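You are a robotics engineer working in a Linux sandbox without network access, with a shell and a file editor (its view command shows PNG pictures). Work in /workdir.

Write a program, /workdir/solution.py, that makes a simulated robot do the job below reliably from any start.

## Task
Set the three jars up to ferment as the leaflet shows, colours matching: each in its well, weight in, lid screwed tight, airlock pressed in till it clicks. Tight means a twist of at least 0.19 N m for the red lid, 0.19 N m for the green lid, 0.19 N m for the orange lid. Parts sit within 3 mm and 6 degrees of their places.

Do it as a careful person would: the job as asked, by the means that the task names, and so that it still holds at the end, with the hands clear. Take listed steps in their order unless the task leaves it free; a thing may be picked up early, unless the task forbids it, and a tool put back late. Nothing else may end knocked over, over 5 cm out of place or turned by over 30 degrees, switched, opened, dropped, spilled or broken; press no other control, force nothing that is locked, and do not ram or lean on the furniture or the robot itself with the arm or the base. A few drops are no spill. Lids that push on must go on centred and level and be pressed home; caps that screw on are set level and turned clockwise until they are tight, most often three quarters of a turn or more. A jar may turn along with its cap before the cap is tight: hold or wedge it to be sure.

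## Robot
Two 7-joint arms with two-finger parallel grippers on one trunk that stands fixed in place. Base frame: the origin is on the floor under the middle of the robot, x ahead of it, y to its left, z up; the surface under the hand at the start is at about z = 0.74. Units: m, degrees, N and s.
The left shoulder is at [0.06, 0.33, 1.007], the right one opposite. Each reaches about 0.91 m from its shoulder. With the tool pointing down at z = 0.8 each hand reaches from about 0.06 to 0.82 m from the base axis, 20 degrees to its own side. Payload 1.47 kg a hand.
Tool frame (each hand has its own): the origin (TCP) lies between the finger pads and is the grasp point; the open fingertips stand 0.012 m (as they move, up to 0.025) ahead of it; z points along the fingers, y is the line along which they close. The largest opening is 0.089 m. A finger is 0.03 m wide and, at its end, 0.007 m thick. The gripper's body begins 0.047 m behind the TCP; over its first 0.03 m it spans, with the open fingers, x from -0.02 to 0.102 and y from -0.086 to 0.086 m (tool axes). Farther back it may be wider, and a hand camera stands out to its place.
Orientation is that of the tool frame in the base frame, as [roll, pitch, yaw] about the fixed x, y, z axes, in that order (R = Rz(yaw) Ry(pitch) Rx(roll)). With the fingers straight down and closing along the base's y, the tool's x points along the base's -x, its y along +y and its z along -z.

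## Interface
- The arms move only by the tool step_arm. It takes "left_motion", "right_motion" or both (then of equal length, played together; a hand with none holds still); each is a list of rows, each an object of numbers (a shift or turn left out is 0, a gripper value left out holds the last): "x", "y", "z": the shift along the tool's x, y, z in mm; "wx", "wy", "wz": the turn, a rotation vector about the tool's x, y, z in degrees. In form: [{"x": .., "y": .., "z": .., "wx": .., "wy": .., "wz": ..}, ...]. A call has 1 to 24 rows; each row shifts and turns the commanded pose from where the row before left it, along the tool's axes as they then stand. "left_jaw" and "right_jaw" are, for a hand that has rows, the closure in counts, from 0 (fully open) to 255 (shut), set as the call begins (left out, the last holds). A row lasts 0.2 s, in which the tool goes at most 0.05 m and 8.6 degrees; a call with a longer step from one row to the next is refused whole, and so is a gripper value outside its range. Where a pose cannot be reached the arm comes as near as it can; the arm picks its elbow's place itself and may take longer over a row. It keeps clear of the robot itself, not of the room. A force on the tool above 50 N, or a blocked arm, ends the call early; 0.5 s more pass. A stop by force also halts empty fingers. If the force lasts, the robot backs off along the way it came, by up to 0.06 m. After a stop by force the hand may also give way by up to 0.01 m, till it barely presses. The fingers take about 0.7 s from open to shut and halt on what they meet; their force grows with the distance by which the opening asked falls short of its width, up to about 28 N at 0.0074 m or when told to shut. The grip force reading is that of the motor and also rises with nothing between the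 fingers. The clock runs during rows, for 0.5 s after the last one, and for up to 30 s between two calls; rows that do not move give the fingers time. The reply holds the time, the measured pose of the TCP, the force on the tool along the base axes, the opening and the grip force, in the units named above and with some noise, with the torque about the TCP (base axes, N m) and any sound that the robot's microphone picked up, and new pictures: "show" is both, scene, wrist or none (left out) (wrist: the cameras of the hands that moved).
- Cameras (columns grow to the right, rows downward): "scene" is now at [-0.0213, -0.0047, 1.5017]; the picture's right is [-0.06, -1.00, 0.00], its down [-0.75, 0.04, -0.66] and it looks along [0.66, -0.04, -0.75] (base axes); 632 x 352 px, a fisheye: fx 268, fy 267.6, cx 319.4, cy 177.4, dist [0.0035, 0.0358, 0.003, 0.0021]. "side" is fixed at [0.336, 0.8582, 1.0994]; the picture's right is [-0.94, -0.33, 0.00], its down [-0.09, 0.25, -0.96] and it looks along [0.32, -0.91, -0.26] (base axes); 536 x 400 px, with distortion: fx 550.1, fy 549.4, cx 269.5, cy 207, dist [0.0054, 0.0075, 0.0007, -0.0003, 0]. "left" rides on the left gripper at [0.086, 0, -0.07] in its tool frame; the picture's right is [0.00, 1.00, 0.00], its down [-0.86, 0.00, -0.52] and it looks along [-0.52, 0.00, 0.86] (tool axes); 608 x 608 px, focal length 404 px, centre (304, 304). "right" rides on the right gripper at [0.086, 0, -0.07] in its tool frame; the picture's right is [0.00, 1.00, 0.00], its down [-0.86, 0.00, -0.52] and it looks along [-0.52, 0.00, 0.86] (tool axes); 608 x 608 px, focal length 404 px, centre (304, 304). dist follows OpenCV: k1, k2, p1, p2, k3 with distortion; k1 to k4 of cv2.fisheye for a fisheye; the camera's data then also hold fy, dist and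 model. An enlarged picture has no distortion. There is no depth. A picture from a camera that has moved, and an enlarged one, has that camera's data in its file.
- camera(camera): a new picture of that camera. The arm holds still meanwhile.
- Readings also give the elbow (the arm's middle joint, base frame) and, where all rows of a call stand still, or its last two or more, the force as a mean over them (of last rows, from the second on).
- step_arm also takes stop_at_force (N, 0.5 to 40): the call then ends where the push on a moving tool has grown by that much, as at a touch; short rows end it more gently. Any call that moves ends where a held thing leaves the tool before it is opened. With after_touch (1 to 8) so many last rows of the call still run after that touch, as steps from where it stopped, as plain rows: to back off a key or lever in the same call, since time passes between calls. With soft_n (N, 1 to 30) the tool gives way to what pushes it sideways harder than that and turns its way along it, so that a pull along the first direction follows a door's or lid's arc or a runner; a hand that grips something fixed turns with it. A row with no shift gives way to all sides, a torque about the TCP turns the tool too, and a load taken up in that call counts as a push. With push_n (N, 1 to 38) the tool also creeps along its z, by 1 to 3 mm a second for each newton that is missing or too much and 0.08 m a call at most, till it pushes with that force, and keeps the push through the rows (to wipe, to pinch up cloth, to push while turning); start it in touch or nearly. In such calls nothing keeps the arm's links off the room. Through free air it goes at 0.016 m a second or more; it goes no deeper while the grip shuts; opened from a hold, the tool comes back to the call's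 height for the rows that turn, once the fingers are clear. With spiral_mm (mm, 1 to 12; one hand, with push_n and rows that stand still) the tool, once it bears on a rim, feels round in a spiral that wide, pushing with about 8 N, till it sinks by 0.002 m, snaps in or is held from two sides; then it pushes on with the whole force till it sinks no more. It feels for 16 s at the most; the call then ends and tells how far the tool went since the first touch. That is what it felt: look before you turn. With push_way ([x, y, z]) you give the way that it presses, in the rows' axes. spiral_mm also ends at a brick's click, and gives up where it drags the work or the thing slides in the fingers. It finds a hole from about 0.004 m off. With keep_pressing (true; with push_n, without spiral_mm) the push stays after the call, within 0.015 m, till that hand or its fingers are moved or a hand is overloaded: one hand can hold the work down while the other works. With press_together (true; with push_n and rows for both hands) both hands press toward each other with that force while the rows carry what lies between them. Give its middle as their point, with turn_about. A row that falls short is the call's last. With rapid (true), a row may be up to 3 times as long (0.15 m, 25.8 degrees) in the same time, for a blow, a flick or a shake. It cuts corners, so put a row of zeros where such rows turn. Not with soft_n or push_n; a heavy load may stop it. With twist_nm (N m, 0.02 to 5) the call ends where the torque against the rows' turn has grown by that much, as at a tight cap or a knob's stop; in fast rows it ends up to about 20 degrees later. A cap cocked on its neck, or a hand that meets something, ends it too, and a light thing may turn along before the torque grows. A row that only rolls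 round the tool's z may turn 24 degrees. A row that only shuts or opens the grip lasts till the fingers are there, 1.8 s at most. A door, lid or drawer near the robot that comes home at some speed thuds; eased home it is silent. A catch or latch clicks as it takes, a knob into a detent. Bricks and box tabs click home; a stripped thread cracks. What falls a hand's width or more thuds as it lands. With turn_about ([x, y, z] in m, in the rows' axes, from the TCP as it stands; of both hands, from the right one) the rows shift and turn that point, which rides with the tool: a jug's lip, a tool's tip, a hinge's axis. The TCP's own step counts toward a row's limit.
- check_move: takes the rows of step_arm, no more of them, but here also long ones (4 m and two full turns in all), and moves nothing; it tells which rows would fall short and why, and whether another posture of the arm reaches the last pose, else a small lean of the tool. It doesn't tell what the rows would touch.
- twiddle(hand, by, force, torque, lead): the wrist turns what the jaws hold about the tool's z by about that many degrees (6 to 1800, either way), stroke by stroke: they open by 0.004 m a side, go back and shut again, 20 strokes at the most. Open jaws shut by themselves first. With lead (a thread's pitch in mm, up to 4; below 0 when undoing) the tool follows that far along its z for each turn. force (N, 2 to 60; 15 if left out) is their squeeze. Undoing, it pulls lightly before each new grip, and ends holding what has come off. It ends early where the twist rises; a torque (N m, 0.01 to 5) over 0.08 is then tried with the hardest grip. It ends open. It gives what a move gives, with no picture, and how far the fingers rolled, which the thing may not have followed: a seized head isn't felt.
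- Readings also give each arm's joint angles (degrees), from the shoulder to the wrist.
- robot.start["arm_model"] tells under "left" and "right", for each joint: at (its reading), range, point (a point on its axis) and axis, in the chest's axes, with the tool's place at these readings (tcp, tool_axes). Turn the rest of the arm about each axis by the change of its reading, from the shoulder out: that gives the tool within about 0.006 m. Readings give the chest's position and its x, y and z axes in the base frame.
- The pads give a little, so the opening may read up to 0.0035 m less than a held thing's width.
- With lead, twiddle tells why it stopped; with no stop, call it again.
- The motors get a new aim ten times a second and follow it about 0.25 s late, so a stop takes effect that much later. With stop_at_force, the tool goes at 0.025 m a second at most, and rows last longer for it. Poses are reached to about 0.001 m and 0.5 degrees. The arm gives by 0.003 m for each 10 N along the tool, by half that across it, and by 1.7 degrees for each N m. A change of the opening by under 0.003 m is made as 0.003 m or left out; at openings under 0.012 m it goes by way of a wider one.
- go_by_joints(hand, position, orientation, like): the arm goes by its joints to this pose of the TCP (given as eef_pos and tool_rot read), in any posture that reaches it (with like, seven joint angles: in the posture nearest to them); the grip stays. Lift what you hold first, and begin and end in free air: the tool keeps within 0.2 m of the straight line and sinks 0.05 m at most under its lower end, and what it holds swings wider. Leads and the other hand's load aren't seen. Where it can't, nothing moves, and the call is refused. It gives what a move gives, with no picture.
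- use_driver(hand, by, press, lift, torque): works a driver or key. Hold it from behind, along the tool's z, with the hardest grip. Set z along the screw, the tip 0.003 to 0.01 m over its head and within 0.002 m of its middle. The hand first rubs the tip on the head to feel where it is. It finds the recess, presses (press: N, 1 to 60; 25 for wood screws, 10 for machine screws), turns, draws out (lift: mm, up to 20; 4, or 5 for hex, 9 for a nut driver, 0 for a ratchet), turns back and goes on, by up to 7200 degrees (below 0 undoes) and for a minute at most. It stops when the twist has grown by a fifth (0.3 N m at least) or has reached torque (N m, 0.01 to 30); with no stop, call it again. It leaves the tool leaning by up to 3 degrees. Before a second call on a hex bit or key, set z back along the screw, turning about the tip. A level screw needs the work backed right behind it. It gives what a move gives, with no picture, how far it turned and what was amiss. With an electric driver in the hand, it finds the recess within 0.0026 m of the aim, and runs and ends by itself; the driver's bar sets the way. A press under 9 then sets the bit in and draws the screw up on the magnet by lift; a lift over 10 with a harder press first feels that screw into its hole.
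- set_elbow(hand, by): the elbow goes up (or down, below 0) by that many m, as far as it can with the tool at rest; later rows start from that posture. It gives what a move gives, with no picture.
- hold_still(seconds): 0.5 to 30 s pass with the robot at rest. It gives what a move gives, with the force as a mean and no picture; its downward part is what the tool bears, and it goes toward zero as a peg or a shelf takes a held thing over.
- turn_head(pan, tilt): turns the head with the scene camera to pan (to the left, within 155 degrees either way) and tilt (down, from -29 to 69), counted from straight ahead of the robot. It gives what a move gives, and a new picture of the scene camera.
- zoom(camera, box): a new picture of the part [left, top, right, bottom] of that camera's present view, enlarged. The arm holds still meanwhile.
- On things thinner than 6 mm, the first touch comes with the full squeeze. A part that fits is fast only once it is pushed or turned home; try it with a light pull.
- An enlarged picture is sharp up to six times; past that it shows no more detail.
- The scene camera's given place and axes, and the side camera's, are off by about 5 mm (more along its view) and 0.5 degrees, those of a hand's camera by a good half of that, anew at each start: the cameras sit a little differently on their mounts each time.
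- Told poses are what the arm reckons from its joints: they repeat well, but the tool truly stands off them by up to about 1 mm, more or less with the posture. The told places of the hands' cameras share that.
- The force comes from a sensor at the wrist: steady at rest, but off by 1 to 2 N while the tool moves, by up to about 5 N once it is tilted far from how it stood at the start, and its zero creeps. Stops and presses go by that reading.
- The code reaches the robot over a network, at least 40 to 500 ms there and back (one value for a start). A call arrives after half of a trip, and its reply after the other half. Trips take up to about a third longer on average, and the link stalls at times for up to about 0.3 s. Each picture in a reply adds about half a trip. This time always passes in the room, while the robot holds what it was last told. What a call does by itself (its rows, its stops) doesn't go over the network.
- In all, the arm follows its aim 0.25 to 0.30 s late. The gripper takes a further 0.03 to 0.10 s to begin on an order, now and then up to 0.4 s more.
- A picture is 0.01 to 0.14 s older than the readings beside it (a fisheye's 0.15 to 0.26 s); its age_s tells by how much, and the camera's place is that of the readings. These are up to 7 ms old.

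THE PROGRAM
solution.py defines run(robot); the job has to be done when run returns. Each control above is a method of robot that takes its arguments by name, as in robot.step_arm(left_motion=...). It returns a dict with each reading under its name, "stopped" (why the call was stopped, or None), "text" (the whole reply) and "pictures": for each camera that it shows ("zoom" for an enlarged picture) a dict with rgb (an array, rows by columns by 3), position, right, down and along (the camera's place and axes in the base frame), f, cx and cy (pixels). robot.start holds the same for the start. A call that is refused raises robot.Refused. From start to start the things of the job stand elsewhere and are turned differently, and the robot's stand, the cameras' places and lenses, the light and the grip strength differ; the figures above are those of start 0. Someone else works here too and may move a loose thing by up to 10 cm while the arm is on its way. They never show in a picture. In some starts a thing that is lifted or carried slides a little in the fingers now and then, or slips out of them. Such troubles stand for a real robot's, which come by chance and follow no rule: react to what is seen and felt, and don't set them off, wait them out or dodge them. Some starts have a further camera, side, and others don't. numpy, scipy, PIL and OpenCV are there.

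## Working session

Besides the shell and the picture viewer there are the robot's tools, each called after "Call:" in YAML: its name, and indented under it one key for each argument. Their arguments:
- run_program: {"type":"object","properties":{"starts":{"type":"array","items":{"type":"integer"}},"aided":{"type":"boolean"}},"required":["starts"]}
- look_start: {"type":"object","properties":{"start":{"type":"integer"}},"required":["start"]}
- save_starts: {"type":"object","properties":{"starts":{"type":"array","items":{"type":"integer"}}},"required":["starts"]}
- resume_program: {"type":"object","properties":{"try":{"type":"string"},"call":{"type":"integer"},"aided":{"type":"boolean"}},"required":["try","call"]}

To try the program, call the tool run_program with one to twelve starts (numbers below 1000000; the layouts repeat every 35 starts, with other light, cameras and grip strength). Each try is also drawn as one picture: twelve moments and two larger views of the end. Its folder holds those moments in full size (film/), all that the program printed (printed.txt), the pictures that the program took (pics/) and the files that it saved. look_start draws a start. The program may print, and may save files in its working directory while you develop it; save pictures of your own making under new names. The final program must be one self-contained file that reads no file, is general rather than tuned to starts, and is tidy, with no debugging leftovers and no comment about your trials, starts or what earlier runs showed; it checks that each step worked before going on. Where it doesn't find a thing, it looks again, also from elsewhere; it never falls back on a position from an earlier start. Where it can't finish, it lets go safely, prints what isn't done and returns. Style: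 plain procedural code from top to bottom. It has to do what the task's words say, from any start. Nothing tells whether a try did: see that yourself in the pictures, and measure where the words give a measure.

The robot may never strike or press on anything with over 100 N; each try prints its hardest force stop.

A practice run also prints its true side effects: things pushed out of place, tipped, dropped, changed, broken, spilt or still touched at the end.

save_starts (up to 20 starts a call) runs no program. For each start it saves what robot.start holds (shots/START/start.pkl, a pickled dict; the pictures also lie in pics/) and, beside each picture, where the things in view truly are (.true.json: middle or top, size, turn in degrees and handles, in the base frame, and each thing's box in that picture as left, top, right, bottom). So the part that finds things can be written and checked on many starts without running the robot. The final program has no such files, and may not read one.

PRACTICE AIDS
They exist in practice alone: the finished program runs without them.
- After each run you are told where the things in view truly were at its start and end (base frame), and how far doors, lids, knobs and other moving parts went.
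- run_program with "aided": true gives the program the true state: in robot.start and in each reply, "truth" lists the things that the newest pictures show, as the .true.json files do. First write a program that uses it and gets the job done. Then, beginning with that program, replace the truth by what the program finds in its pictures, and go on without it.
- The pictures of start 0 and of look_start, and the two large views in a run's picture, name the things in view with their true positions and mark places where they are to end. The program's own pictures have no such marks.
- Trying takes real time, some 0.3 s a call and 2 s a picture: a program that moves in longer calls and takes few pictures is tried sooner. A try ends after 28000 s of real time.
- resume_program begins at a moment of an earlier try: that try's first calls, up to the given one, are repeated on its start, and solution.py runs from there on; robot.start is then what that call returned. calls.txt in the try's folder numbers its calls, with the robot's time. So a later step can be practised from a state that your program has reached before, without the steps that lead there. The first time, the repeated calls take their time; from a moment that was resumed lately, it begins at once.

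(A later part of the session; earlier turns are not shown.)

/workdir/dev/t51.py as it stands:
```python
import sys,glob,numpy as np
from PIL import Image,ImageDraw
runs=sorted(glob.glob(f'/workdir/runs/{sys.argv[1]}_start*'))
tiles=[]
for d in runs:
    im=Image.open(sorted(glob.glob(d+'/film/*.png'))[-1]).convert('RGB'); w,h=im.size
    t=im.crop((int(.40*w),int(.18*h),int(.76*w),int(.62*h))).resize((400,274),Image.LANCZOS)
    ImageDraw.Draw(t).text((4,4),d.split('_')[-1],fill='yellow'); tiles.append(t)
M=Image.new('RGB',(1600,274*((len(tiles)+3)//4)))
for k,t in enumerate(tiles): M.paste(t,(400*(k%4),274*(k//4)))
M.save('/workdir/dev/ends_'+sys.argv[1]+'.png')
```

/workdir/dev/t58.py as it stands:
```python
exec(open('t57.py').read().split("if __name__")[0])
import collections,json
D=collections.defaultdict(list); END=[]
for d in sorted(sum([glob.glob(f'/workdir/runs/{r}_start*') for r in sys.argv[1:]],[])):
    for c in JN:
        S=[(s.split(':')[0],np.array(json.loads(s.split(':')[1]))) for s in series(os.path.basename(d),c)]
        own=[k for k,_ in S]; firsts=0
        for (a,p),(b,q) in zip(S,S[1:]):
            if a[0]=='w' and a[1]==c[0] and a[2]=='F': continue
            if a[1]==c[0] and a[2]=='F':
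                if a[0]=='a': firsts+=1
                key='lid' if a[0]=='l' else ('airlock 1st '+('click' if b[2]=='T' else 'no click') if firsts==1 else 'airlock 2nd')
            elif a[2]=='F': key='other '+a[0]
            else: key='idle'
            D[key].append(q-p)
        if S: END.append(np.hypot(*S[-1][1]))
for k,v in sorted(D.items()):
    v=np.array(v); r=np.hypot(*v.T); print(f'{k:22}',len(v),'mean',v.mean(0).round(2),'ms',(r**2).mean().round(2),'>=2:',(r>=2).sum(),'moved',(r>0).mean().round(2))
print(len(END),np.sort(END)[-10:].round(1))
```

```bash
cd /workdir/dev; python3 t51.py 051; python3 t58.py 044 045 047 048 049 2>&1 | tail -20; cat t57.py; ls ../runs | sed 's/_start.*//' | sort | uniq -c | tail -16; cat build.sh; ls
```

```text
airlock 1st click      32 mean [-0.03 -0.03] ms 0.5 >=2: 0 moved 0.44
airlock 1st no click   55 mean [0.07 0.05] ms 0.67 >=2: 2 moved 0.49
airlock 2nd            59 mean [-0.12  0.02] ms 0.44 >=2: 0 moved 0.42
idle                   609 mean [0. 0.] ms 0.0 >=2: 0 moved 0.0
lid                    89 mean [-0.27 -0.16] ms 1.15 >=2: 5 moved 0.74
other a                292 mean [-0.02  0.  ] ms 0.18 >=2: 0 moved 0.17
other l                178 mean [ 0.04 -0.01] ms 0.6 >=2: 0 moved 0.51
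other w                150 mean [0.01 0.  ] ms 0.02 >=2: 0 moved 0.02
90 [2.  2.  2.  2.  2.2 2.2 2.2 2.8 2.8 3.2]
import sys,pickle,glob,re,numpy as np,os
JN={'red':'beet jar','green':'bean jar','orange':'carrot jar'}
def series(run,c):
    d='/workdir/runs/'+run; P={p['n']:p for p in pickle.load(open(d+'/pics.pkl','rb'))}; n=None; out=[]
    for l in open(d+'/log.txt'):
        if l.startswith('  PIC'): n=int(l.split()[1])
        m=re.match(r'# LOOK (\w+) (\w+) (\w+)',l)
        if m and m[1]!='jar_is_set':
            T=P[n]['truth']; j=[t for t in T if t['name']==JN[c]]
            w=j and [w for w in T if 'weight' in w['name'] and np.hypot(*(np.array(w['centre'])-j[0]['centre'])[:2])<0.012]
            if w: out.append(f"{m[1][0]}{m[3][0]}{m[2][0]}:{np.round((np.array(w[0]['centre'])-j[0]['centre'])[:2]*1e3).astype(int).tolist()}".replace(' ',''))
    return out
if __name__=='__main__':
    for run,c in (('041_start181','orange'),('044_start225','orange'),('048_start29','orange'),('048_start222','green')): print(run,c,*series(run,c))
    for d in sorted(glob.glob('/workdir/runs/04[1248]_start*')):
        S=[t for p in pickle.load(open(d+'/pics.pkl','rb')) for t in p['truth'] if t['name']=='airlock stand']
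        if S: print(os.path.basename(d)[4:].replace('start',''),'%.0f/%.0f'%(1e3*np.hypot(*(np.array(S[-1]['centre'])-S[0]['centre'])[:2]),S[-1]['yaw']-S[0]['yaw']),end='; ')
      1 036
      1 037
      1 038
      1 039
      1 040
     12 041
     12 042
      1 043
     12 044
      1 045
     12 046
      1 047
      4 048
     12 049
     12 050
     12 051
#!/bin/bash
cd /workdir/dev
cat p1_motion.py p2_vision.py p3_finding.py p4_handling.py p5_steps.py > final.py
if [ "$1" = final ]; then cp final.py ../solution.py; else cat final.py logger.py tail.py $@ > ../solution.py; fi
python3 -m py_compile ../solution.py && wc -l ../solution.py
adopt.py
bak042
bak045
base.py
build.sh
cal.pkl
cand.pkl
col2.py
colors.py
data.py
dims.py
drops.py
e1.py
e10.py
e11.py
e12.py
e13.py
e14.py
e15.py
e16.py
e17.py
e2.py
e3.py
e4.py
e5.py
e6.py
e7.py
e8.py
e9.py
ed.py
ends_046.png
ends_050.png
ends_051.png
feel.py
feel2.py
film29.png
final.py
final_before_tidy.py
h.sh
hand29.png
insp.pkl
insp_new.py
kin.py
lay.py
logger.py
m.png
mkres.py
mont.py
off.py
off2.py
old_p2.py
old_p4.py
old_p5.py
p1_motion.py
p2_vision.py
p3_finding.py
p4_handling.py
p5_steps.py
pic.py
prof.py
reg.py
res.py
s29.png
short.py
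slides.py
slips.py
stats.py
t.py
t1.py
t10.py
t11.py
t12.py
t13.py
t14.py
t15.py
t16.py
t17.py
t18.py
t19.py
t2.py
t20.py
t21.py
t22.py
t23.py
t24.py
t25.py
t26.py
t27.py
t28.py
t29.py
t3.py
t30.py
t31.py
t32.py
t33.py
t34.py
t35.py
t36.py
t37.py
t38.py
t39.py
t4.py
t40.py
t41.py
t42.py
t43.py
t44.py
t45.py
t46.py
t47.py
t48.py
t49.py
t5.py
t50.py
t51.py
t52.py
t53.pkl
t53.py
t54.py
t55.py
t56.py
t57.py
t58.py
t59.py
t6.py
t60.py
t7.py
t8.py
t9.py
tail.py
tidy1.py
v0.py
v1.py
wdrift.py
what.py
woff.py
wrel.py
wrel2.py
```

View /workdir/dev/ends_051.png

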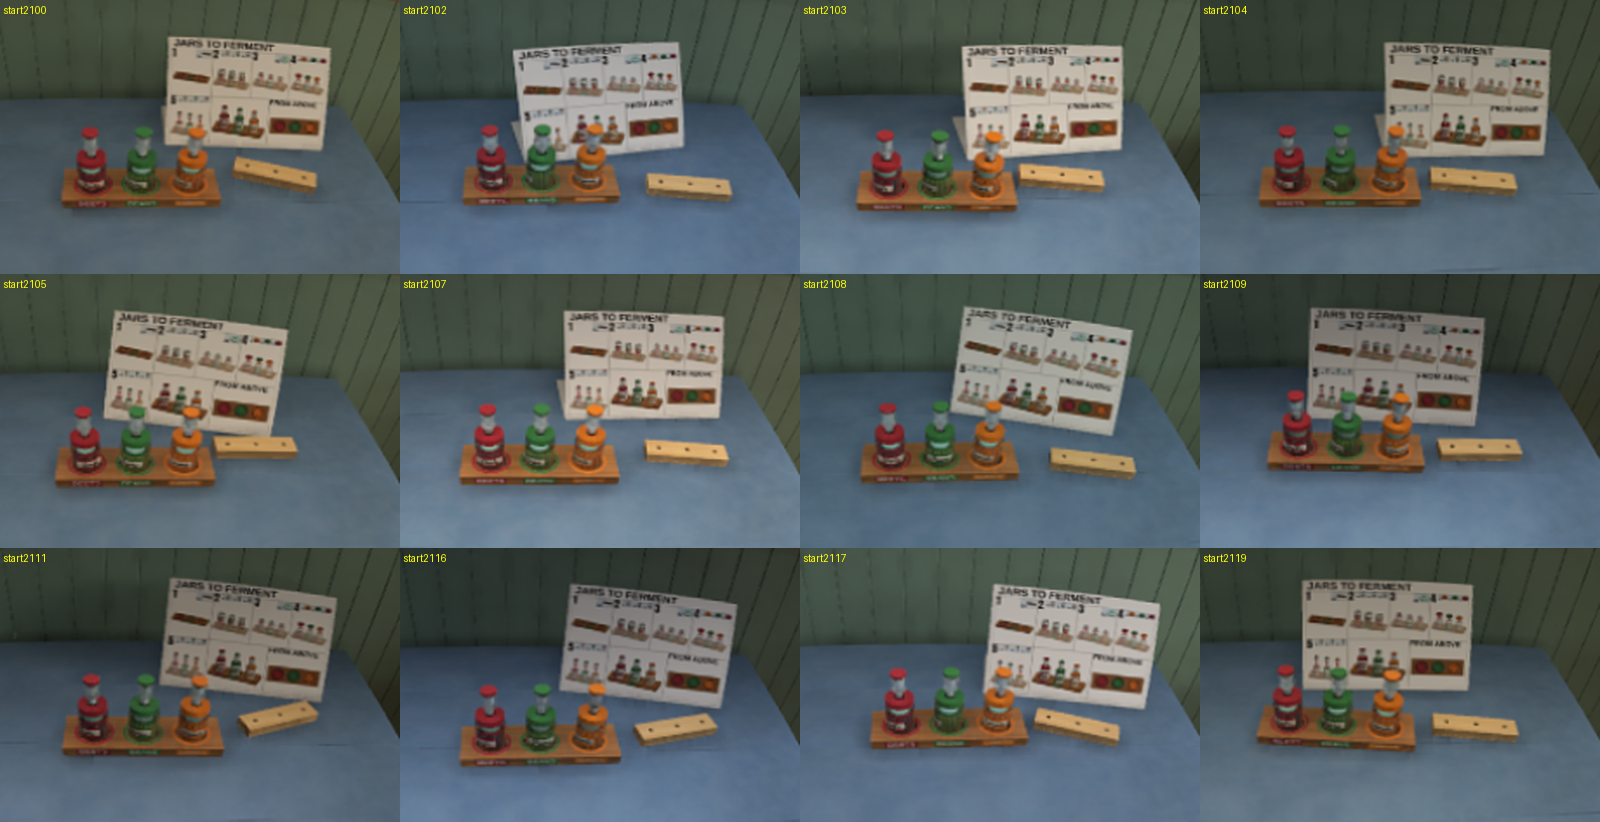

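```bash
cd /workdir/dev; cat logger.py tail.py; cat e17.py; cat wdrift.py | head -40; ls ../runs/051_start2105/pics | grep png | tr '\n' ' '; echo; awk '{printf "%s:%s:%s ", $1, int($2), substr($4,1,4)}' ../runs/051_start2105/calls.txt | tail -c 5200
```

```text
# ---- development only
import pickle, os
np.set_printoptions(precision=4,suppress=True,linewidth=200)
LOGF=open('log.txt','w'); PICS=[]
def log(*a): LOGF.write(' '.join(map(str,a))+'\n'); LOGF.flush()
class Proxy:
    def __init__(s,r): s.r=r; s.start=r.start; s.Refused=r.Refused; s.n=0; s.truth=r.start.get('truth')
    def __getattr__(s,name):
        def f(**kw):
            s.n+=1
            try: r=getattr(s.r,name)(**kw)
            except Exception as e: log(s.n,name,'REFUSED',e); raise
            if r.get('truth'): s.truth=r['truth']
            h=kw.get('hand') or ('left' if 'left_motion' in kw else 'right' if 'right_motion' in kw else None)
            ex=[l[:260].replace("the commanded pose now lies on the row's line, as far along as the tool got",'') for l in r['text'].split('\n') if not l.startswith(('left_','right_','chest','head','t:','stops so far')) and 'joints allow' not in l and 'times; it has' not in l]
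            j=lambda v:' '.join(map(str,v))
            if h and h+'_eef_pos' in r: log(s.n,r['t'],h[0],j(r[h+'_eef_pos']),'|',j(r[h+'_tool_rot']),'F',j(r[h+'_contact_force']),'T',j(r[h+'_wrist_torque']),'g',r[h+'_finger_gap'],'q',j(int(x) for x in r[h+'_joint angles']),*ex)
            elif name!='camera': log(s.n,name,*ex)
            return r
        return f
def true(name,near=None):
    c=[t for t in state['robot'].truth if t['name']==name]
    if near is not None: c.sort(key=lambda t:apart(t['centre'],near))
    return c[0]
def logtruth(*names):
    for t in state['robot'].truth:
        if any(n in t['name'] for n in names): log('   TRUE',t['name'],t['centre'],t['yaw'],t['tilt'],t['foot_top_z'])


JN={'red':'beet jar','green':'bean jar','orange':'carrot jar'}
import copy, time
def tstr(thing):
    T=state['robot'].truth
    if not T: return ''
    k=thing['kind']; name={'jar':JN[thing['colour']],'mouth':JN[thing['colour']],'weight':'glass weight'}.get(k) or f"{thing['colour']} {k}"
    c=sorted([t for t in T if t['name']==name],key=lambda t:apart(t['centre'],thing['foot']))
    if not c: return 'TRUE unseen'
    H={'jar':0.108,'mouth':0.108,'weight':0.022,'lid':0.020,'airlock':0.083}[k]
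    return f"err {np.round((thing['foot']+thing['axis']*H/2-c[0]['centre'])*1000,1)} true tilt {c[0]['tilt']} z {c[0]['foot_top_z'][0]}"
def dstr(t):
    return f"{t['colour']} {t['kind']} {np.round(t['foot'],4)} tilt {math.degrees(math.acos(min(1,t['axis'][2]))):.1f} sc {t.get('score',0):.2f} sup {t.get('support',0):.2f} "+(tstr(t) if t['kind']!='well' else '')
def hook(name,after=None,before=None):
    f=globals()[name]
    def g(*a,**k):
        if before: before(*a,**k)
        r=f(*a,**k)
        if after: after(r,*a,**k)
        return r
    globals()[name]=g
def keep(r,hand):
    PICS.append(dict(n=state['robot'].n,fixtures=list(state['fixtures']),top=state['top'],hand=hand,mount=state['mount'][hand].copy(),table=state['table'][hand],truth=state['robot'].truth,things=copy.deepcopy(state['things']),wells=copy.deepcopy(state['wells']),reading={k:v for k,v in state['reading'].items() if k.startswith(hand)}))
    log('  PIC',state['robot'].n,hand)
hook('photograph',keep)
hook('survey',lambda r:[log('# survey',dstr(t),'LOST'*t['lost']) for t in [*state['wells'].values(),*state['things'].values()]])
hook('calibrate',lambda r,h:(log('# mount',h,np.round(state['mount'][h]*1000,1),'shift',state['head shift'],[w['foot'] for w in state['wells'].values()]),logtruth('board') if state['robot'].truth else 0))
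hook('find_stand',lambda r:[log('# stand',dstr(state['things']['airlock',c])) for c in COLOURS])
hook('locate',lambda r,h,t:log('# locate',h,r,dstr(t)))
hook('study',lambda r,p,t:log('# study',dstr(r),r['axis']))
hook('pick',lambda r,t,g:log('# picked',dstr(t)),lambda t,g:log('# grip',t['colour'],t['kind'],g['hand'],'off %.0f lean %.0f cost %.0f'%(g['heading']-bearing(g['hand'],g['tcp']),g['lean'],g['cost']),'direct' if g['direct'] else 'RELAY'))
_fit=fit; SUP=[]
def fit(*a,**k):
    r=_fit(*a,**k); SUP.append(r['support']); return r
hook('inspect',lambda r,h,t:log('# inspect',np.round(r[0]*1000,1),'lean %.1f best %.2f'%(r[1],max(SUP)),tstr(as_held(h,t))),lambda h,t:SUP.clear())
hook('drag_clear',lambda r,t:log('# dragged',dstr(t)))
hook('put_down',lambda r,h,t:log('# put down',dstr(t)))
hook('recover',None,lambda:log('# RECOVER'))
hook('tighten',lambda r,*a:log('# tighten',r,np.round((np.array(TW[2::2])-TW[0])[:,3],2).tolist(),'F',np.round((TW[-1]-TW[0])[:3],1)),lambda *a:TW.clear())
TW=[]
hook('load',lambda r,*a:TW.append(r))
hook('press',lambda r,h,z,m,d:log('# press',m,'clicks',state['clicks'],np.round((TW[-1]-z)[:3],1),len(TW),'z %.4f'%place_of(h)[2]),lambda *a:TW.clear())
hook('refind',lambda r,p,t,*a:log('  refind',dstr(r)) if t['kind']!='well' else 0)
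def _look(f):
    def g(t):
        r=f(t); log('# LOOK',f.__name__,r,dstr(t) if r or t.get('there') else t['colour']); return r
    return g
STEPS=tuple((k,c,_look(a),b,e) for k,c,a,b,e in STEPS)
_print=print
def print(*a):
    _print(*a); log('# PRINT',*a)
_run=run
def run(robot):
    t0=time.time()
    try: _run(Proxy(robot))
    except Exception as e:
        import traceback; _print('CRASH',repr(e)[:300],[(f.name,f.lineno) for f in traceback.extract_tb(e.__traceback__)][-6:])
    finally:
        pickle.dump(PICS,open('pics.pkl','wb')); _print('calls',state['robot'].n,'t',state['reading']['t'],'real %.0f cpu %.0f'%(time.time()-t0,time.process_time()))
def _run(robot):
    restore(robot,'right'); lid=state['things']['lid','orange']; state['held']=lid
    goal=np.array([0.7009,-0.1522,0.8655]); foot=lid['held'][0]; s=place_of('right',foot)
    for k in range(1,9):
        move('right',s+(goal-s)*k/8,point=foot,step=0.014)
        P=photograph('right'); logtruth('carrot','orange lid')
import sys,pickle,glob,numpy as np
for run in sys.argv[1:]:
  for f in sorted(glob.glob(f'/workdir/runs/{run}*/pics.pkl')):
    P=pickle.load(open(f,'rb')); D={}
    for p in P:
        T=p['truth'] or []
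        for j in T:
            if j['name'].endswith(' jar'):
                for w in T:
                    d=np.array(w['centre'])-j['centre']
                    if 'weight' in w['name'] and np.hypot(*d[:2])<0.01 and abs(w['centre'][2]-0.829)<0.002:
                        s='%d,%d'%tuple(np.round(d[:2]*1e3)); L=D.setdefault(j['name'],[])
                        if not L or L[-1][1]!=s: L.append((p['n'],s))
    print(f.split('/')[-2],P[-1]['n'],{k[:4]:' '.join(f'{n}:{s}' for n,s in v) for k,v in D.items()})
000_left.png 000_right.png 000_scene.png 000_side.png 004_scene.png 005_zoom.png 006_zoom.png 009_right.png 012_right.png 014_right.png 017_right.png 020_right.png 024_left.png 027_left.png 029_left.png 032_left.png 035_left.png 037_left.png 041_left.png 047_left.png 051_left.png 062_left.png 065_left.png 067_left.png 071_left.png 077_left.png 082_left.png 093_left.png 095_left.png 098_left.png 101_left.png 107_left.png 112_left.png 122_left.png 126_left.png 128_left.png 132_left.png 137_left.png 142_left.png 150_left.png 153_right.png 156_right.png 159_right.png 165_right.png 169_right.png 177_right.png 179_right.png 181_right.png 185_right.png 190_right.png 195_right.png 202_right.png 206_right.png 208_right.png 211_right.png 217_right.png 222_right.png 277_right.png 279_right.png 281_right.png 284_right.png 289_right.png 294_right.png 345_right.png 347_right.png 349_right.png 352_right.png 358_right.png 364_right.png 415_right.png 418_right.png 420_right.png 423_right.png 429_right.png 434_right.png 457_right.png 479_right.png 481_right.png 484_right.png 487_right.png 492_right.png 496_right.png 518_right.png 541_right.png 543_right.png 546_right.png 549_right.png 554_right.png 558_right.png 581_right.png 603_right.png 
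tep 156:327:step 157:330:step 158:330:came 159:336:step 160:338:step 161:340:step 162:340:came 163:342:step 164:346:step 165:348:step 166:350:step 167:352:step 168:353:step 169:354:came 170:357:step 171:362:step 172:362:came 173:367:step 174:367:came 175:370:step 176:375:step 177:376:came 178:377:step 179:379:step 180:381:step 181:384:step 182:385:came 183:391:step 184:395:step 185:396:step 186:399:step 187:400:came 188:402:step 189:405:step 190:407:step 191:408:step 192:409:hold 193:412:step 194:413:step 195:417:step 196:419:step 197:423:step 198:424:hold 199:426:step 200:428:step 201:433:step 202:436:step 203:439:step 204:440:hold 205:442:step 206:444:step 207:449:step 208:451:step 209:454:step 210:456:hold 211:458:step 212:459:step 213:464:step 214:466:step 215:469:step 216:471:hold 217:473:step 218:474:step 219:479:step 220:480:step 221:483:step 222:485:step 223:487:hold 224:488:step 225:490:step 226:491:step 227:493:step 228:494:step 229:495:step 230:497:step 231:498:step 232:499:step 233:501:step 234:504:step 235:506:step 236:507:step 237:508:came 238:509:step 239:510:came 240:513:step 241:513:came 242:515:step 243:520:step 244:521:came 245:522:step 246:524:step 247:526:step 248:530:step 249:530:came 250:536:step 251:537:step 252:541:step 253:541:came 254:543:step 255:546:step 256:548:step 257:549:step 258:551:hold 259:553:step 260:554:step 261:560:step 262:562:step 263:565:step 264:567:hold 265:568:step 266:570:step 267:575:step 268:577:step 269:581:step 270:583:hold 271:585:step 272:586:step 273:590:step 274:592:step 275:596:step 276:597:hold 277:599:step 278:601:step 279:604:step 280:607:step 281:610:step 282:611:hold 283:613:step 284:615:step 285:618:step 286:619:step 287:621:step 288:624:step 289:625:hold 290:627:step 291:629:step 292:630:step 293:632:step 294:633:step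 295:634:step 296:635:step 297:637:step 298:640:step 299:641:step 300:643:step 301:643:came 302:645:step 303:645:came 304:648:step 305:648:came 306:654:step 307:659:step 308:660:came 309:661:step 310:663:step 311:665:step 312:670:step 313:670:came 314:677:step 315:682:step 316:684:step 317:686:step 318:688:step 319:688:came 320:690:step 321:694:step 322:696:step 323:697:step 324:698:hold 325:700:step 326:702:step 327:706:step 328:708:step 329:711:step 330:713:hold 331:715:step 332:716:step 333:721:step 334:723:step 335:726:step 336:728:hold 337:730:step 338:731:step 339:735:step 340:737:step 341:740:step 342:742:hold 343:744:step 344:745:step 345:749:step 346:751:step 347:754:step 348:755:hold 349:758:step 350:759:step 351:763:step 352:764:step 353:766:step 354:769:step 355:770:hold 356:772:step 357:774:step 358:775:step 359:776:step 360:778:step 361:779:step 362:780:step 363:782:step 364:785:step 365:786:step 366:788:step 367:788:came 368:792:step 369:796:step 370:797:came 371:800:step 372:800:came 373:804:step 374:809:step 375:809:came 376:810:step 377:813:step 378:815:step 379:819:step 380:820:came 381:826:step 382:829:step 383:831:step 384:834:step 385:834:came 386:836:step 387:839:step 388:840:hold 389:842:step 390:843:step 391:844:step 392:845:step 393:847:step 394:848:step 395:849:step 396:851:step 397:852:step 398:853:step 399:854:step 400:856:step 401:857:step 402:859:step 403:861:step 404:863:step 405:864:step 406:866:step 407:866:came 408:868:step 409:872:step 410:874:hold 411:875:step 412:876:step 413:877:step 414:879:step 415:880:step 416:881:step 417:883:step 418:884:step 419:885:step 420:887:step 421:888:step 422:889:step 423:891:step 424:893:step 425:894:step 426:896:step 427:898:step 428:899:step 429:900:came 430:901:step 431:902:came 432:905:step 433:905:came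 434:907:step 435:913:step 436:913:came 437:915:step 438:918:step 439:919:step 440:922:step 441:923:came 442:929:step 443:931:step 444:934:step 445:934:came 446:936:step 447:938:step 448:940:hold 449:941:step 450:942:step 451:944:step 452:945:step 453:946:step 454:948:step 455:949:step 456:950:step 457:952:step 458:953:step 459:954:step 460:956:step 461:958:step 462:959:step 463:962:step 464:963:step 465:965:step 466:965:came 467:967:step 468:971:step 469:973:hold 470:974:step 471:975:step 472:977:step 473:978:step 474:979:step 475:980:step 476:982:step 477:983:step 478:984:step 479:986:step 480:987:step 481:988:step 482:990:step 483:991:step 484:993:step 485:995:step 486:996:step 487:997:step 488:999:step 489:999:came 490:1001:step 491:1001:came 492:1004:step 493:1004:came 494:1007:step 495:1012:step 496:1013:came 497:1014:step 498:1017:step 499:1019:step 500:1022:step 501:1022:came 502:1026:step 503:1027:step 504:1029:step 505:1030:came 506:1031:step 507:1034:step 508:1036:hold 509:1037:step 510:1038:step 511:1040:step 512:1041:step 513:1042:step 514:1044:step 515:1045:step 516:1046:step 517:1047:step 518:1049:step 519:1050:step 520:1051:step 521:1053:step 522:1055:step 523:1056:step 524:1058:step 525:1060:step 526:1061:step 527:1062:came 528:1064:step 529:1068:step 530:1069:hold 531:1070:step 532:1072:step 533:1073:step 534:1074:step 535:1076:step 536:1077:step 537:1078:step 538:1079:step 539:1081:step 540:1082:step 541:1083:step 542:1085:step 543:1086:step 544:1088:step 545:1090:step 546:1091:step 547:1093:step 548:1094:step 549:1094:came 550:1098:step 
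```

```bash
cd /workdir/dev; cat p4_handling.py
```

```text
# -------------------------------------------------------------------------------------- handling

# How a part is taken, standing and fallen: the point of the tool that goes onto its axis, that
# point's height above its foot, its width there, and the opening on the way in.
STANDING = {
    "jar": (TCP, 0.078, 0.0625, FULL_GAP),
    "weight": (fingertip(KNOB_WIDTH), 0.0165, KNOB_WIDTH, 0.036),
    "lid": (fingertip(0.060) - [0.006, 0.0, 0.0], 0.0, 0.060, 0.080),
    "airlock": (TCP, 0.073, 0.0325, 0.055),
}
BY_ITS_BODY, BY_ITS_CAP = (TCP, 0.055, 0.028, 0.044), (TCP, 0.080, 0.0325, 0.046)
BY_ITS_NECK = (fingertip(0.016) - [0.0, 0.0, 0.008], 0.016, 0.016, 0.028)
BY_ITS_ENDS = (TCP + [0.0, 0.0, 0.003], AIRLOCK_HEIGHT / 2, AIRLOCK_HEIGHT, FULL_GAP)
FALLEN = {
    "jar": [(TCP, 0.060, 0.0625, FULL_GAP)],
    "weight": [(TCP, 0.010, 0.041, 0.062)],
    "lid": [(TCP, 0.012, 0.060, 0.080)],
    "airlock": [BY_ITS_BODY, BY_ITS_CAP, BY_ITS_NECK, BY_ITS_ENDS],
}
# The leans between which the camera and the wrist stay off the table when the fingers are at it.
LEAST_LEAN, MOST_LEAN = -30, 60
# How the hand stands when it places a part: the TCP's height above the jar, the heading off the
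# bearing, the least lean, and how much more lean than is needed will still do.
PLACING = {
    "jar": (0.90, 0, 15, 30),
    "weight": (0.912, 0, 0, 3),
    "lid": (0.907, 45, 0, 15),
    "airlock": (0.965, 0, 20, 55),
}
# How far a part may come to hang lower when it slides or swivels in the fingers: it is carried that much over things.
SAG = {"jar": 0.03, "weight": 0.014, "lid": 0.024, "airlock": 0.014}
# Steps ahead and to the side by which a part feels for its seat.
FEELERS = ((0, 0), (1, 0), (-1, 0), (0, 1), (0, -1), (2, 0), (-2, 0), (1, 1), (-1, -1), (1, -1), (-1, 1))


def worker(thing):
    """The hand that places this part."""
    if thing["kind"] == "weight":
        return min(SIDE, key=lambda hand: apart(SHOULDER[hand], well_of(thing)))
    return "left" if thing["kind"] == "jar" else "right"


def needed_lean(thing):
    z, off_heading, least, _ = PLACING[thing["kind"]]
    return max(least, least_lean(worker(thing), at(well_of(thing), z), off_heading, 0.638))


def obstacles(but):
    """Upright cylinders that hold everything but this thing, as rows of x, y, radius and top."""
    first, centre, last = (state["wells"][colour]["foot"] for colour in COLOURS)
    along = (last - first) / np.linalg.norm(last - first)
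    board = [(s, 0.0, 0.056) for s in np.linspace(-0.115, 0.115, 11)]
    board += itertools.product((-0.149, 0.149), (-0.034, 0.034), [0.024])
    discs = [(*(centre + s * along + t * np.cross(along, UP))[:2], radius, centre[2]) for s, t, radius in board]
    discs += state["fixtures"]
    for thing in known(but):
        for radius, height in rings(thing):
            x, y, z = thing["foot"] + height * thing["axis"]
            discs.append((x, y, radius, z + radius * math.hypot(*thing["axis"][:2])))
    return np.array(discs)


def fingers(gap):
    """Points on the fingers, in the tool frame."""
    levels = ((fingertip(gap)[2], 0.007), (0.0, 0.015), (-0.025, 0.03))
    return np.array([(x, side * (gap / 2 + out), z) for z, thickness in levels for x in (-0.015, 0.015)
                     for side in (-1, 1) for out in (0.0, thickness)])


def whole_hand(gap):
    """Points on the fingers, the gripper's body, its camera and the wrist, in the tool frame."""
    body = itertools.product((-0.02, 0.02), np.linspace(-0.086, 0.086, 9), (-0.047, -0.077))
    camera = itertools.product(np.linspace(0.04, 0.102, 4), (-0.025, 0.0, 0.025), (-0.047, -0.09))
    wrist = itertools.product((-0.05, 0.0), (-0.05, 0.0, 0.05), np.linspace(-0.11, -0.29, 7))
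    return np.concatenate([fingers(gap), [*body, *camera, *wrist]])


def clearance(points, discs):
    beside = np.linalg.norm(points[:, None, :2] - discs[:, :2], axis=2) - discs[:, 2]
    return np.maximum(beside, points[:, None, 2] - discs[:, 3]).min(initial=1.0)


def best_grip(thing):
    """The grip with room around it that is fit to place the part, or else to put it down better, or None."""
    kind, standing = thing["kind"], thing["axis"][2] > 0.7
    holds = [STANDING[kind]] if standing else FALLEN[kind]
    lowest, need, hover = hull(thing)[:, 2].min(), needed_lean(thing), ceiling()
    discs = obstacles(thing)
    discs = discs[discs[:, 3] > lowest + 0.003]
    toward = math.degrees(math.atan2(thing["axis"][1], thing["axis"][0]))
    leans = need + np.arange(0, 36, 5) if standing else np.arange(LEAST_LEAN, MOST_LEAN + 1, 10)
    # A thing that the fingers have slid off is taken a little lower down.
    deeper, grips = 0.0015 * min(thing["fumbles"], 2), []
    for hold, hand, turn, lean in itertools.product(holds, SIDE, range(0, 360, 15), leans):
        point, height, width, opening = hold
        off_heading = wrap(toward + turn - bearing(hand, middle(thing)))
        heading = bearing(hand, middle(thing)) + off_heading
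        axes = attitude(heading, lean)
        tcp = thing["foot"] + height * thing["axis"] - axes @ point
        tcp[2] = max(tcp[2] - deeper, lowest + 0.003 - (fingers(width) @ axes[2]).min())
        askew = abs(math.degrees(math.asin(min(1.0, abs(thing["axis"] @ axes[:, 1])))) - 90 * (hold is BY_ITS_ENDS))
        if abs(off_heading) > 155 or askew > 16 or not in_reach(hand, at(tcp, hover), heading, lean, 0.638):
            continue
        spare = righting_lean(thing["axis"] @ axes) - need
        direct = hand == worker(thing) and -4 < spare <= PLACING[kind][3] and (standing or hold is BY_ITS_BODY)
        room = clearance(tcp + whole_hand(opening) @ axes.T, discs)
        cost = 100 * (not direct) + abs(off_heading) / 10 + 3 * askew
        cost += np.interp(room, (-0.1, 0.0, 0.002, 0.02), (2500, 300, 90, 0))
        if kind == "airlock" and not direct:
            cost += abs(lean) / 3 + 40 * (hold is BY_ITS_ENDS)
        else:
            cost += abs(spare) / 3 + 60 * (spare + need < -20)
        cost += 60 * sum(old["height"] == height and abs(wrap(old["heading"] - heading)) < 20 for old in thing["tried"])
        grips.append(dict(hand=hand, tcp=tcp, heading=heading, lean=float(lean), height=height, width=width,
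                          opening=opening, direct=direct, room=room, cost=cost))
    return min(grips, key=lambda grip: grip["cost"], default=None)


def taker(thing):
    grip = best_grip(thing)
    return grip["hand"] if grip else min(SIDE, key=lambda hand: apart(SHOULDER[hand], thing["foot"]))


def in_hand(hand, pose, share):
    """A gripped thing's foot and axis in the tool frame. The fingers centre it: a share of its offset remains."""
    position, axes = measured(hand)
    height, (x, y, z) = pose["grip"]["height"], pose["axis"] @ axes
    axis = np.array([x, round(y), z]) / math.hypot(x, round(y), z)
    return (pose["foot"] + height * pose["axis"] - position) @ axes * [1, share, 1] - height * axis, axis


def pick(thing, grip):
    """Closes the hand on the thing, after a last look from just above it."""
    hand, above = grip["hand"], min(ceiling(), hull(thing)[:, 2].max() + 0.04)
    thing["tried"].append(grip)
    go_over(hand, at(grip["tcp"], ceiling()), grip["heading"], grip["lean"], gap=grip["opening"])
    if lower(hand, above, TCP, 6, step=0.01) > above + 0.003:
        raise Trouble("something is in the hand's way")
    picture = photograph(hand)
    pose = search([picture], [thing], grid(0.03, 0.001))
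    if pose["score"] < 0.3 or apart(pose["foot"], thing["foot"]) > 0.006:
        raise Trouble("it is no longer there")
    pose = fit([picture], pose)
    sound = pose["support"] > LIKELY and abs(pose["foot"][2] - thing["foot"][2]) < 0.008
    pose = levelled(picture, pose, thing["foot"][2]) if sound else thing
    tcp = grip["tcp"] + pose["foot"] - thing["foot"]
    thing["foot"] = pose["foot"]
    move(hand, at(tcp, above))
    if lower(hand, tcp[2], TCP, 6) > tcp[2] + 0.003:
        raise Trouble("the fingers met something")
    if abs(set_gap(hand, 0.0) - grip["width"]) > 0.005:
        thing["missed"].append(middle(thing))
        thing["fumbles"] += 1
        raise Trouble("the fingers did not close on it")
    thing.update(grip=grip, tried=[], merit=LIKELY)
    thing["held"] = in_hand(hand, thing, 0.0)
    state["held"] = thing


def as_held(hand, thing):
    """The held thing in the base frame."""
    position, axes = measured(hand)
    return dict(thing, foot=position + axes @ thing["held"][0], axis=axes @ thing["held"][1])


def still_held(hand, thing):
    return reading(hand, "finger_gap") > thing["grip"]["width"] - 0.007


def inspect(hand, thing):
    """Looks whether the held thing has slid or swivelled. Gives its foot in the tool frame and its righting lean."""
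    picture = photograph(hand)
    if not still_held(hand, thing):
        raise Trouble("it slipped out of the fingers")
    pivot, expected = measured(hand)[1][:, 1], as_held(hand, thing)
    places = middle(expected) + grid(0.024, 0.003, picture["along"][None])
    shifts = grid(0.026, 0.001, picture["down"][None])
    # A round outline looks the same when tilted as far the other way, and an airlock shows little else than its cap.
    most, doubt = (20, 0.15) if thing["kind"] == "airlock" else (45, 0.06)
    guesses, found = [(expected, []), (expected, [pivot])], []
    for angle in range(-36, 37, 12):
        axis = Rotation.from_rotvec(angle * pivot, degrees=True).apply(expected["axis"])
        guess = search([picture], [posed(expected, place, axis) for place in places], shifts)
        guesses += [(guess, [pivot])] if angle else [(guess, []), (guess, [pivot])]
    for guess, turns in guesses:
        pose = fit([picture], guess, turns, (8, 4, 2))
        shift = middle(pose) - middle(expected)
        swivel = math.degrees(math.acos(np.clip(pose["axis"] @ expected["axis"], -1.0, 1.0)))
        slid = np.linalg.norm(shift) > 0.002 or swivel > 4
        if swivel < most:
            merit = pose["support"] - 0.04 * slid - doubt * len(turns) - 100 * max(abs(shift @ pivot) - 0.002, 0)
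            found.append((merit, slid, pose))
    merit, slid, pose = max(found, key=lambda entry: entry[0])
    if merit > (LIKELY if slid else thing["merit"] - 0.05):
        thing.update(held=in_hand(hand, pose, 0.5), merit=merit)
    return thing["held"][0], righting_lean(thing["held"][1])


def load_points(thing):
    """Points on the hand and on the thing that it holds, in the tool's axes and counted from the thing's foot."""
    foot, axis = thing["held"]
    return np.concatenate([whole_hand(thing["grip"]["width"]) - foot, hull(dict(thing, foot=np.zeros(3), axis=axis))])


def carry(hand, thing, goal, heading, lean):
    """Takes the held thing's foot over the goal, low over the table and round what stands on it."""
    foot, aim = thing["held"][0], state[hand]
    start, discs = place_of(hand, foot), obstacles(thing)
    attitudes = np.linspace((aim["heading"], aim["lean"]), (heading, lean), 4)
    offsets = np.concatenate([load_points(thing) @ attitude(*angles).T for angles in attitudes])
    low = TABLE + 0.05 - offsets[:, 2].min()
    needed = discs[:, 3] + SAG[thing["kind"]] - offsets[:, None, 2]
    point, disc = np.nonzero(needed > low)
    spots, radii, needed = discs[disc, :2] - offsets[point, :2], discs[disc, 2] + 0.015, needed[point, disc]

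    def safe_height(here, there):
        line = (there - here)[:2]
        share = np.clip((spots - here[:2]) @ line / (line @ line + 1e-9), 0.0, 1.0)
        return needed[np.linalg.norm(spots - here[:2] - share[:, None] * line, axis=1) < radii].max(initial=low)

    routes = []
    detours = [np.array([x, y, 0.0]) for x in np.arange(0.46, 0.81, 0.035) for y in np.arange(-0.49, 0.5, 0.035)]
    for via in [goal, *detours]:
        first = safe_height(start, via)
        second = max(first, safe_height(via, goal))
        cost = apart(start, via) * (1 + 25 * (first - low)) + apart(via, goal) * (1.05 + 25 * (second - low))
        routes.append((cost, via, first, second))
    for limit, (_, via, first, second) in itertools.product((0.640, 0.646), sorted(routes, key=lambda route: route[0])):
        stops = [[*at(place, z) - attitude(heading, lean) @ foot, heading, lean]
                 for place, z in ((via, first), (via, second), (goal, second))]
        along = stretches(hand, [*at(start, first) - aim["axes"] @ foot, aim["heading"], aim["lean"]], *stops)
        if min(along) >= FOLDED - 0.015 and max(along) <= limit:
            break
    else:
        raise Trouble("there is no way to carry it")
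    lift(hand, max(first, start[2]), foot, step=0.01)
    foot, _ = inspect(hand, thing)
    travel(hand, at(via, first), heading, lean, first, foot, step=0.014, turn=4.0)
    if via is not goal:
        travel(hand, at(goal, second), heading, lean, second, foot, step=0.014)


def release(hand, gap, gently_to=0.0):
    """Opens the fingers and takes the hand up and clear, slowly as far as the given height."""
    thing, state["held"] = state["held"], None
    if thing:
        thing.update(as_held(hand, thing))
    set_gap(hand, gap)
    if place_of(hand)[2] < gently_to:
        lift(hand, gently_to, step=0.003)
    top = at(place_of(hand), max(ceiling(), place_of(hand)[2]))
    move(hand, drawn_in(hand, top, state[hand]["heading"], state[hand]["lean"], 0.644), step=0.02)


def free_spot(hand, thing, lean, off_heading):
    """The roomiest spot for the held thing's foot that both this hand and the thing's worker reach, or None."""
    discs, points, here = obstacles(thing), load_points(thing), place_of(hand, thing["held"][0])
    other, spots = worker(thing), []
    for x, y in itertools.product(np.arange(0.46, 0.63, 0.02), np.arange(-0.4, 0.41, 0.02)):
        heading, hover = bearing(hand, (x, y)) + off_heading, np.array([x, y, ceiling()])
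        if in_reach(hand, hover, heading, lean, 0.62) and in_reach(other, hover, bearing(other, hover), 0.0, 0.62):
            offsets = points @ attitude(heading, lean).T
            spot = np.array([x, y, TABLE - offsets[:, 2].min()])
            room = clearance(spot + offsets, discs[discs[:, 3] > TABLE])
            spots.append((min(room, 0.05) - 0.03 * apart(spot, here), spot))
    room, spot = max(spots, key=lambda entry: entry[0], default=(0.0, None))
    return spot if room > 0 else None


def put_down(hand, thing):
    """Puts the held thing on a free spot, as upright as the hand can turn it and so that it is easily taken."""
    righting = righting_lean(thing["held"][1])
    lean = min(righting, MOST_LEAN) if righting > -20 and thing["kind"] != "airlock" else thing["grip"]["lean"]
    if {"jar": 20, "lid": 60}.get(thing["kind"], 90) < righting - lean < 90:
        # It would topple from that slant, so it is laid on its side, to be taken anew.
        lean = righting - 90.5
    options = []
    for off_heading in (0, 45, -45, 90, -90, 135, -135):
        spot = free_spot(hand, thing, lean, off_heading)
        if spot is not None:
            heading = bearing(hand, spot) + off_heading
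            grip = best_grip(dict(thing, foot=spot, axis=attitude(heading, lean) @ thing["held"][1]))
            options.append((abs(off_heading) / 6 + (grip["cost"] if grip else 1000), spot, heading))
    if not options:
        raise Trouble("there is no free spot for it")
    _, spot, heading = min(options, key=lambda option: option[0])
    carry(hand, thing, spot, heading, lean)
    lower(hand, spot[2] - 0.004, thing["held"][0], 3)
    release(hand, thing["grip"]["opening"])


def drag_clear(thing):
    """Draws a thing that lies too close to others into the open, with the shut fingertips pressing on its top."""
    points, discs, hover = hull(thing), obstacles(thing), ceiling()
    discs = discs[discs[:, 3] > points[:, 2].min() + 0.003]
    top = points[points[:, 2] > points[:, 2].max() - 0.003].mean(0)
    pulls, ways = [], []
    for heading in range(0, 360, 15):
        path = np.arange(0.01, 0.125, 0.01)[:, None] * way(heading)
        rooms = np.minimum([clearance(points + pull, discs) for pull in path], 0.04)
        merit = rooms.mean() + 3 * rooms.min() - 0.1 * apart(top + path[-1], (0.55, 0.0))
        pulls.append((merit, path[max(rooms.argmax(), 3)]))
    pull = max(pulls, key=lambda entry: entry[0])[1]
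    for hand, off_heading, lean in itertools.product(SIDE, range(-150, 151, 15), (0, 15, 30, 45)):
        heading, corner = bearing(hand, top) + off_heading, fingertip(0.0) - [0.015 * (lean > 0), 0.0, 0.0]
        axes = attitude(heading, lean)
        if all(in_reach(hand, at(place - axes @ corner, hover), heading, lean, 0.638) for place in (top, top + pull)):
            offsets = (whole_hand(0.0) - corner) @ axes.T
            room = min(clearance(top + share * pull + offsets, discs) for share in (0.0, 0.5, 1.0))
            ways.append((min(room, 0.01) - 1e-4 * lean - 2e-5 * abs(off_heading), hand, heading, lean, corner))
    if not ways:
        raise Trouble("it is out of reach")
    _, hand, heading, lean, corner = max(ways, key=lambda entry: entry[0])
    thing.update(tried=[], drags=thing["drags"] + 1)
    go_over(hand, at(top - attitude(heading, lean) @ corner, hover), heading, lean, gap=0.0)
    zero, z = load(hand), lower(hand, top[2] - 0.008, corner, 3)
    if z > top[2] + 0.008:
        raise Trouble("the fingers met something")
    for place in np.linspace(top, top + pull, round(np.linalg.norm(pull) / 0.005)):
        force = (load(hand) - zero)[:3]
        if np.linalg.norm(force[:2]) > 10:
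            break
        z += GIVE[2] * (force[2] - 4)
        move(hand, at(place, z), point=corner, step=0.003, free=False)
    thing["foot"] = thing["foot"] + at(place_of(hand, corner) - top, 0.0) / 2
    release(hand, 0.0)


def fetch(thing, there=False):
    """Gets the thing into its worker's hand, by way of the table where it needs a new grip. There: it was just seen."""
    for _ in range(4):
        if not there:
            find(thing)
        grip, there = best_grip(thing), False
        if not grip:
            raise Trouble("it is out of reach")
        flat = thing["kind"] in ("weight", "lid") or thing["axis"][2] < 0.5
        loose = flat and hull(thing)[:, 2].min() < TABLE + BOARD_TOP + 0.01
        if loose and (grip["room"] < -0.002 * thing["drags"] or len(thing["tried"]) >= 2):
            drag_clear(thing)
            continue
        pick(thing, grip)
        if grip["direct"]:
            return grip["hand"]
        put_down(grip["hand"], thing)
    raise Trouble("there is no good grip on it")


def seat(hand, thing, place, above, home, spacing, push=0.0):
    """Lowers the held thing into its place, with a push of so many N, and feels round where it stops short of home."""
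    heading, least = bearing(hand, place) + PLACING[thing["kind"]][1], needed_lean(thing)
    carry(hand, thing, place, heading, max(righting_lean(thing["held"][1]), least))
    if abs(reading(hand, "joint angles")[0]) > 150:
        raise Trouble("the shoulder is too near the end of its range")
    for number, (ahead, aside) in enumerate(FEELERS):
        if number in (0, 1, 5):
            foot, lean = inspect(hand, thing)
            if not -8 < lean - least < PLACING[thing["kind"]][3] + 6:
                raise Trouble("it has swivelled in the fingers")
        spot = place + spacing * (ahead * way(heading) + aside * way(heading + 90))
        move(hand, at(spot, max(above, place_of(hand, foot)[2])), lean=max(lean, least - 3), point=foot)
        zero = load(hand)
        depth = lower(hand, home[0], foot, 3, step=0.003) - home[0]
        if push and depth > 0.001:
            press(hand, zero, push, depth + 0.003)
        if place_of(hand, foot)[2] < home[1]:
            return foot
        lift(hand, max(above, place_of(hand, foot)[2] + 0.005), foot, step=0.01)
    raise Trouble("it does not go into its place")


def recover():
    """Puts down what the working hand still holds, and takes the hand clear."""
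    hand, thing = state["hand"], state["held"]
    if thing and set_gap(hand, 0.0) and still_held(hand, thing):
        try:
            put_down(hand, thing)
        except Trouble as trouble:
            print(f"It could not be put on a free spot: {trouble}.")
    thing = state["held"]
    if thing and still_held(hand, thing):
        lower(hand, TABLE, thing["held"][0], 3)
    elif thing:
        thing.update(foot=at(place_of(hand), TABLE), axis=UP)
        state["held"] = None
    squeezing = reading(hand, "grip_force") > 5
    try:
        release(hand, min(FULL_GAP, float(reading(hand, "finger_gap")) + 0.005 * squeezing))
    except Trouble:
        unlock(hand)
```

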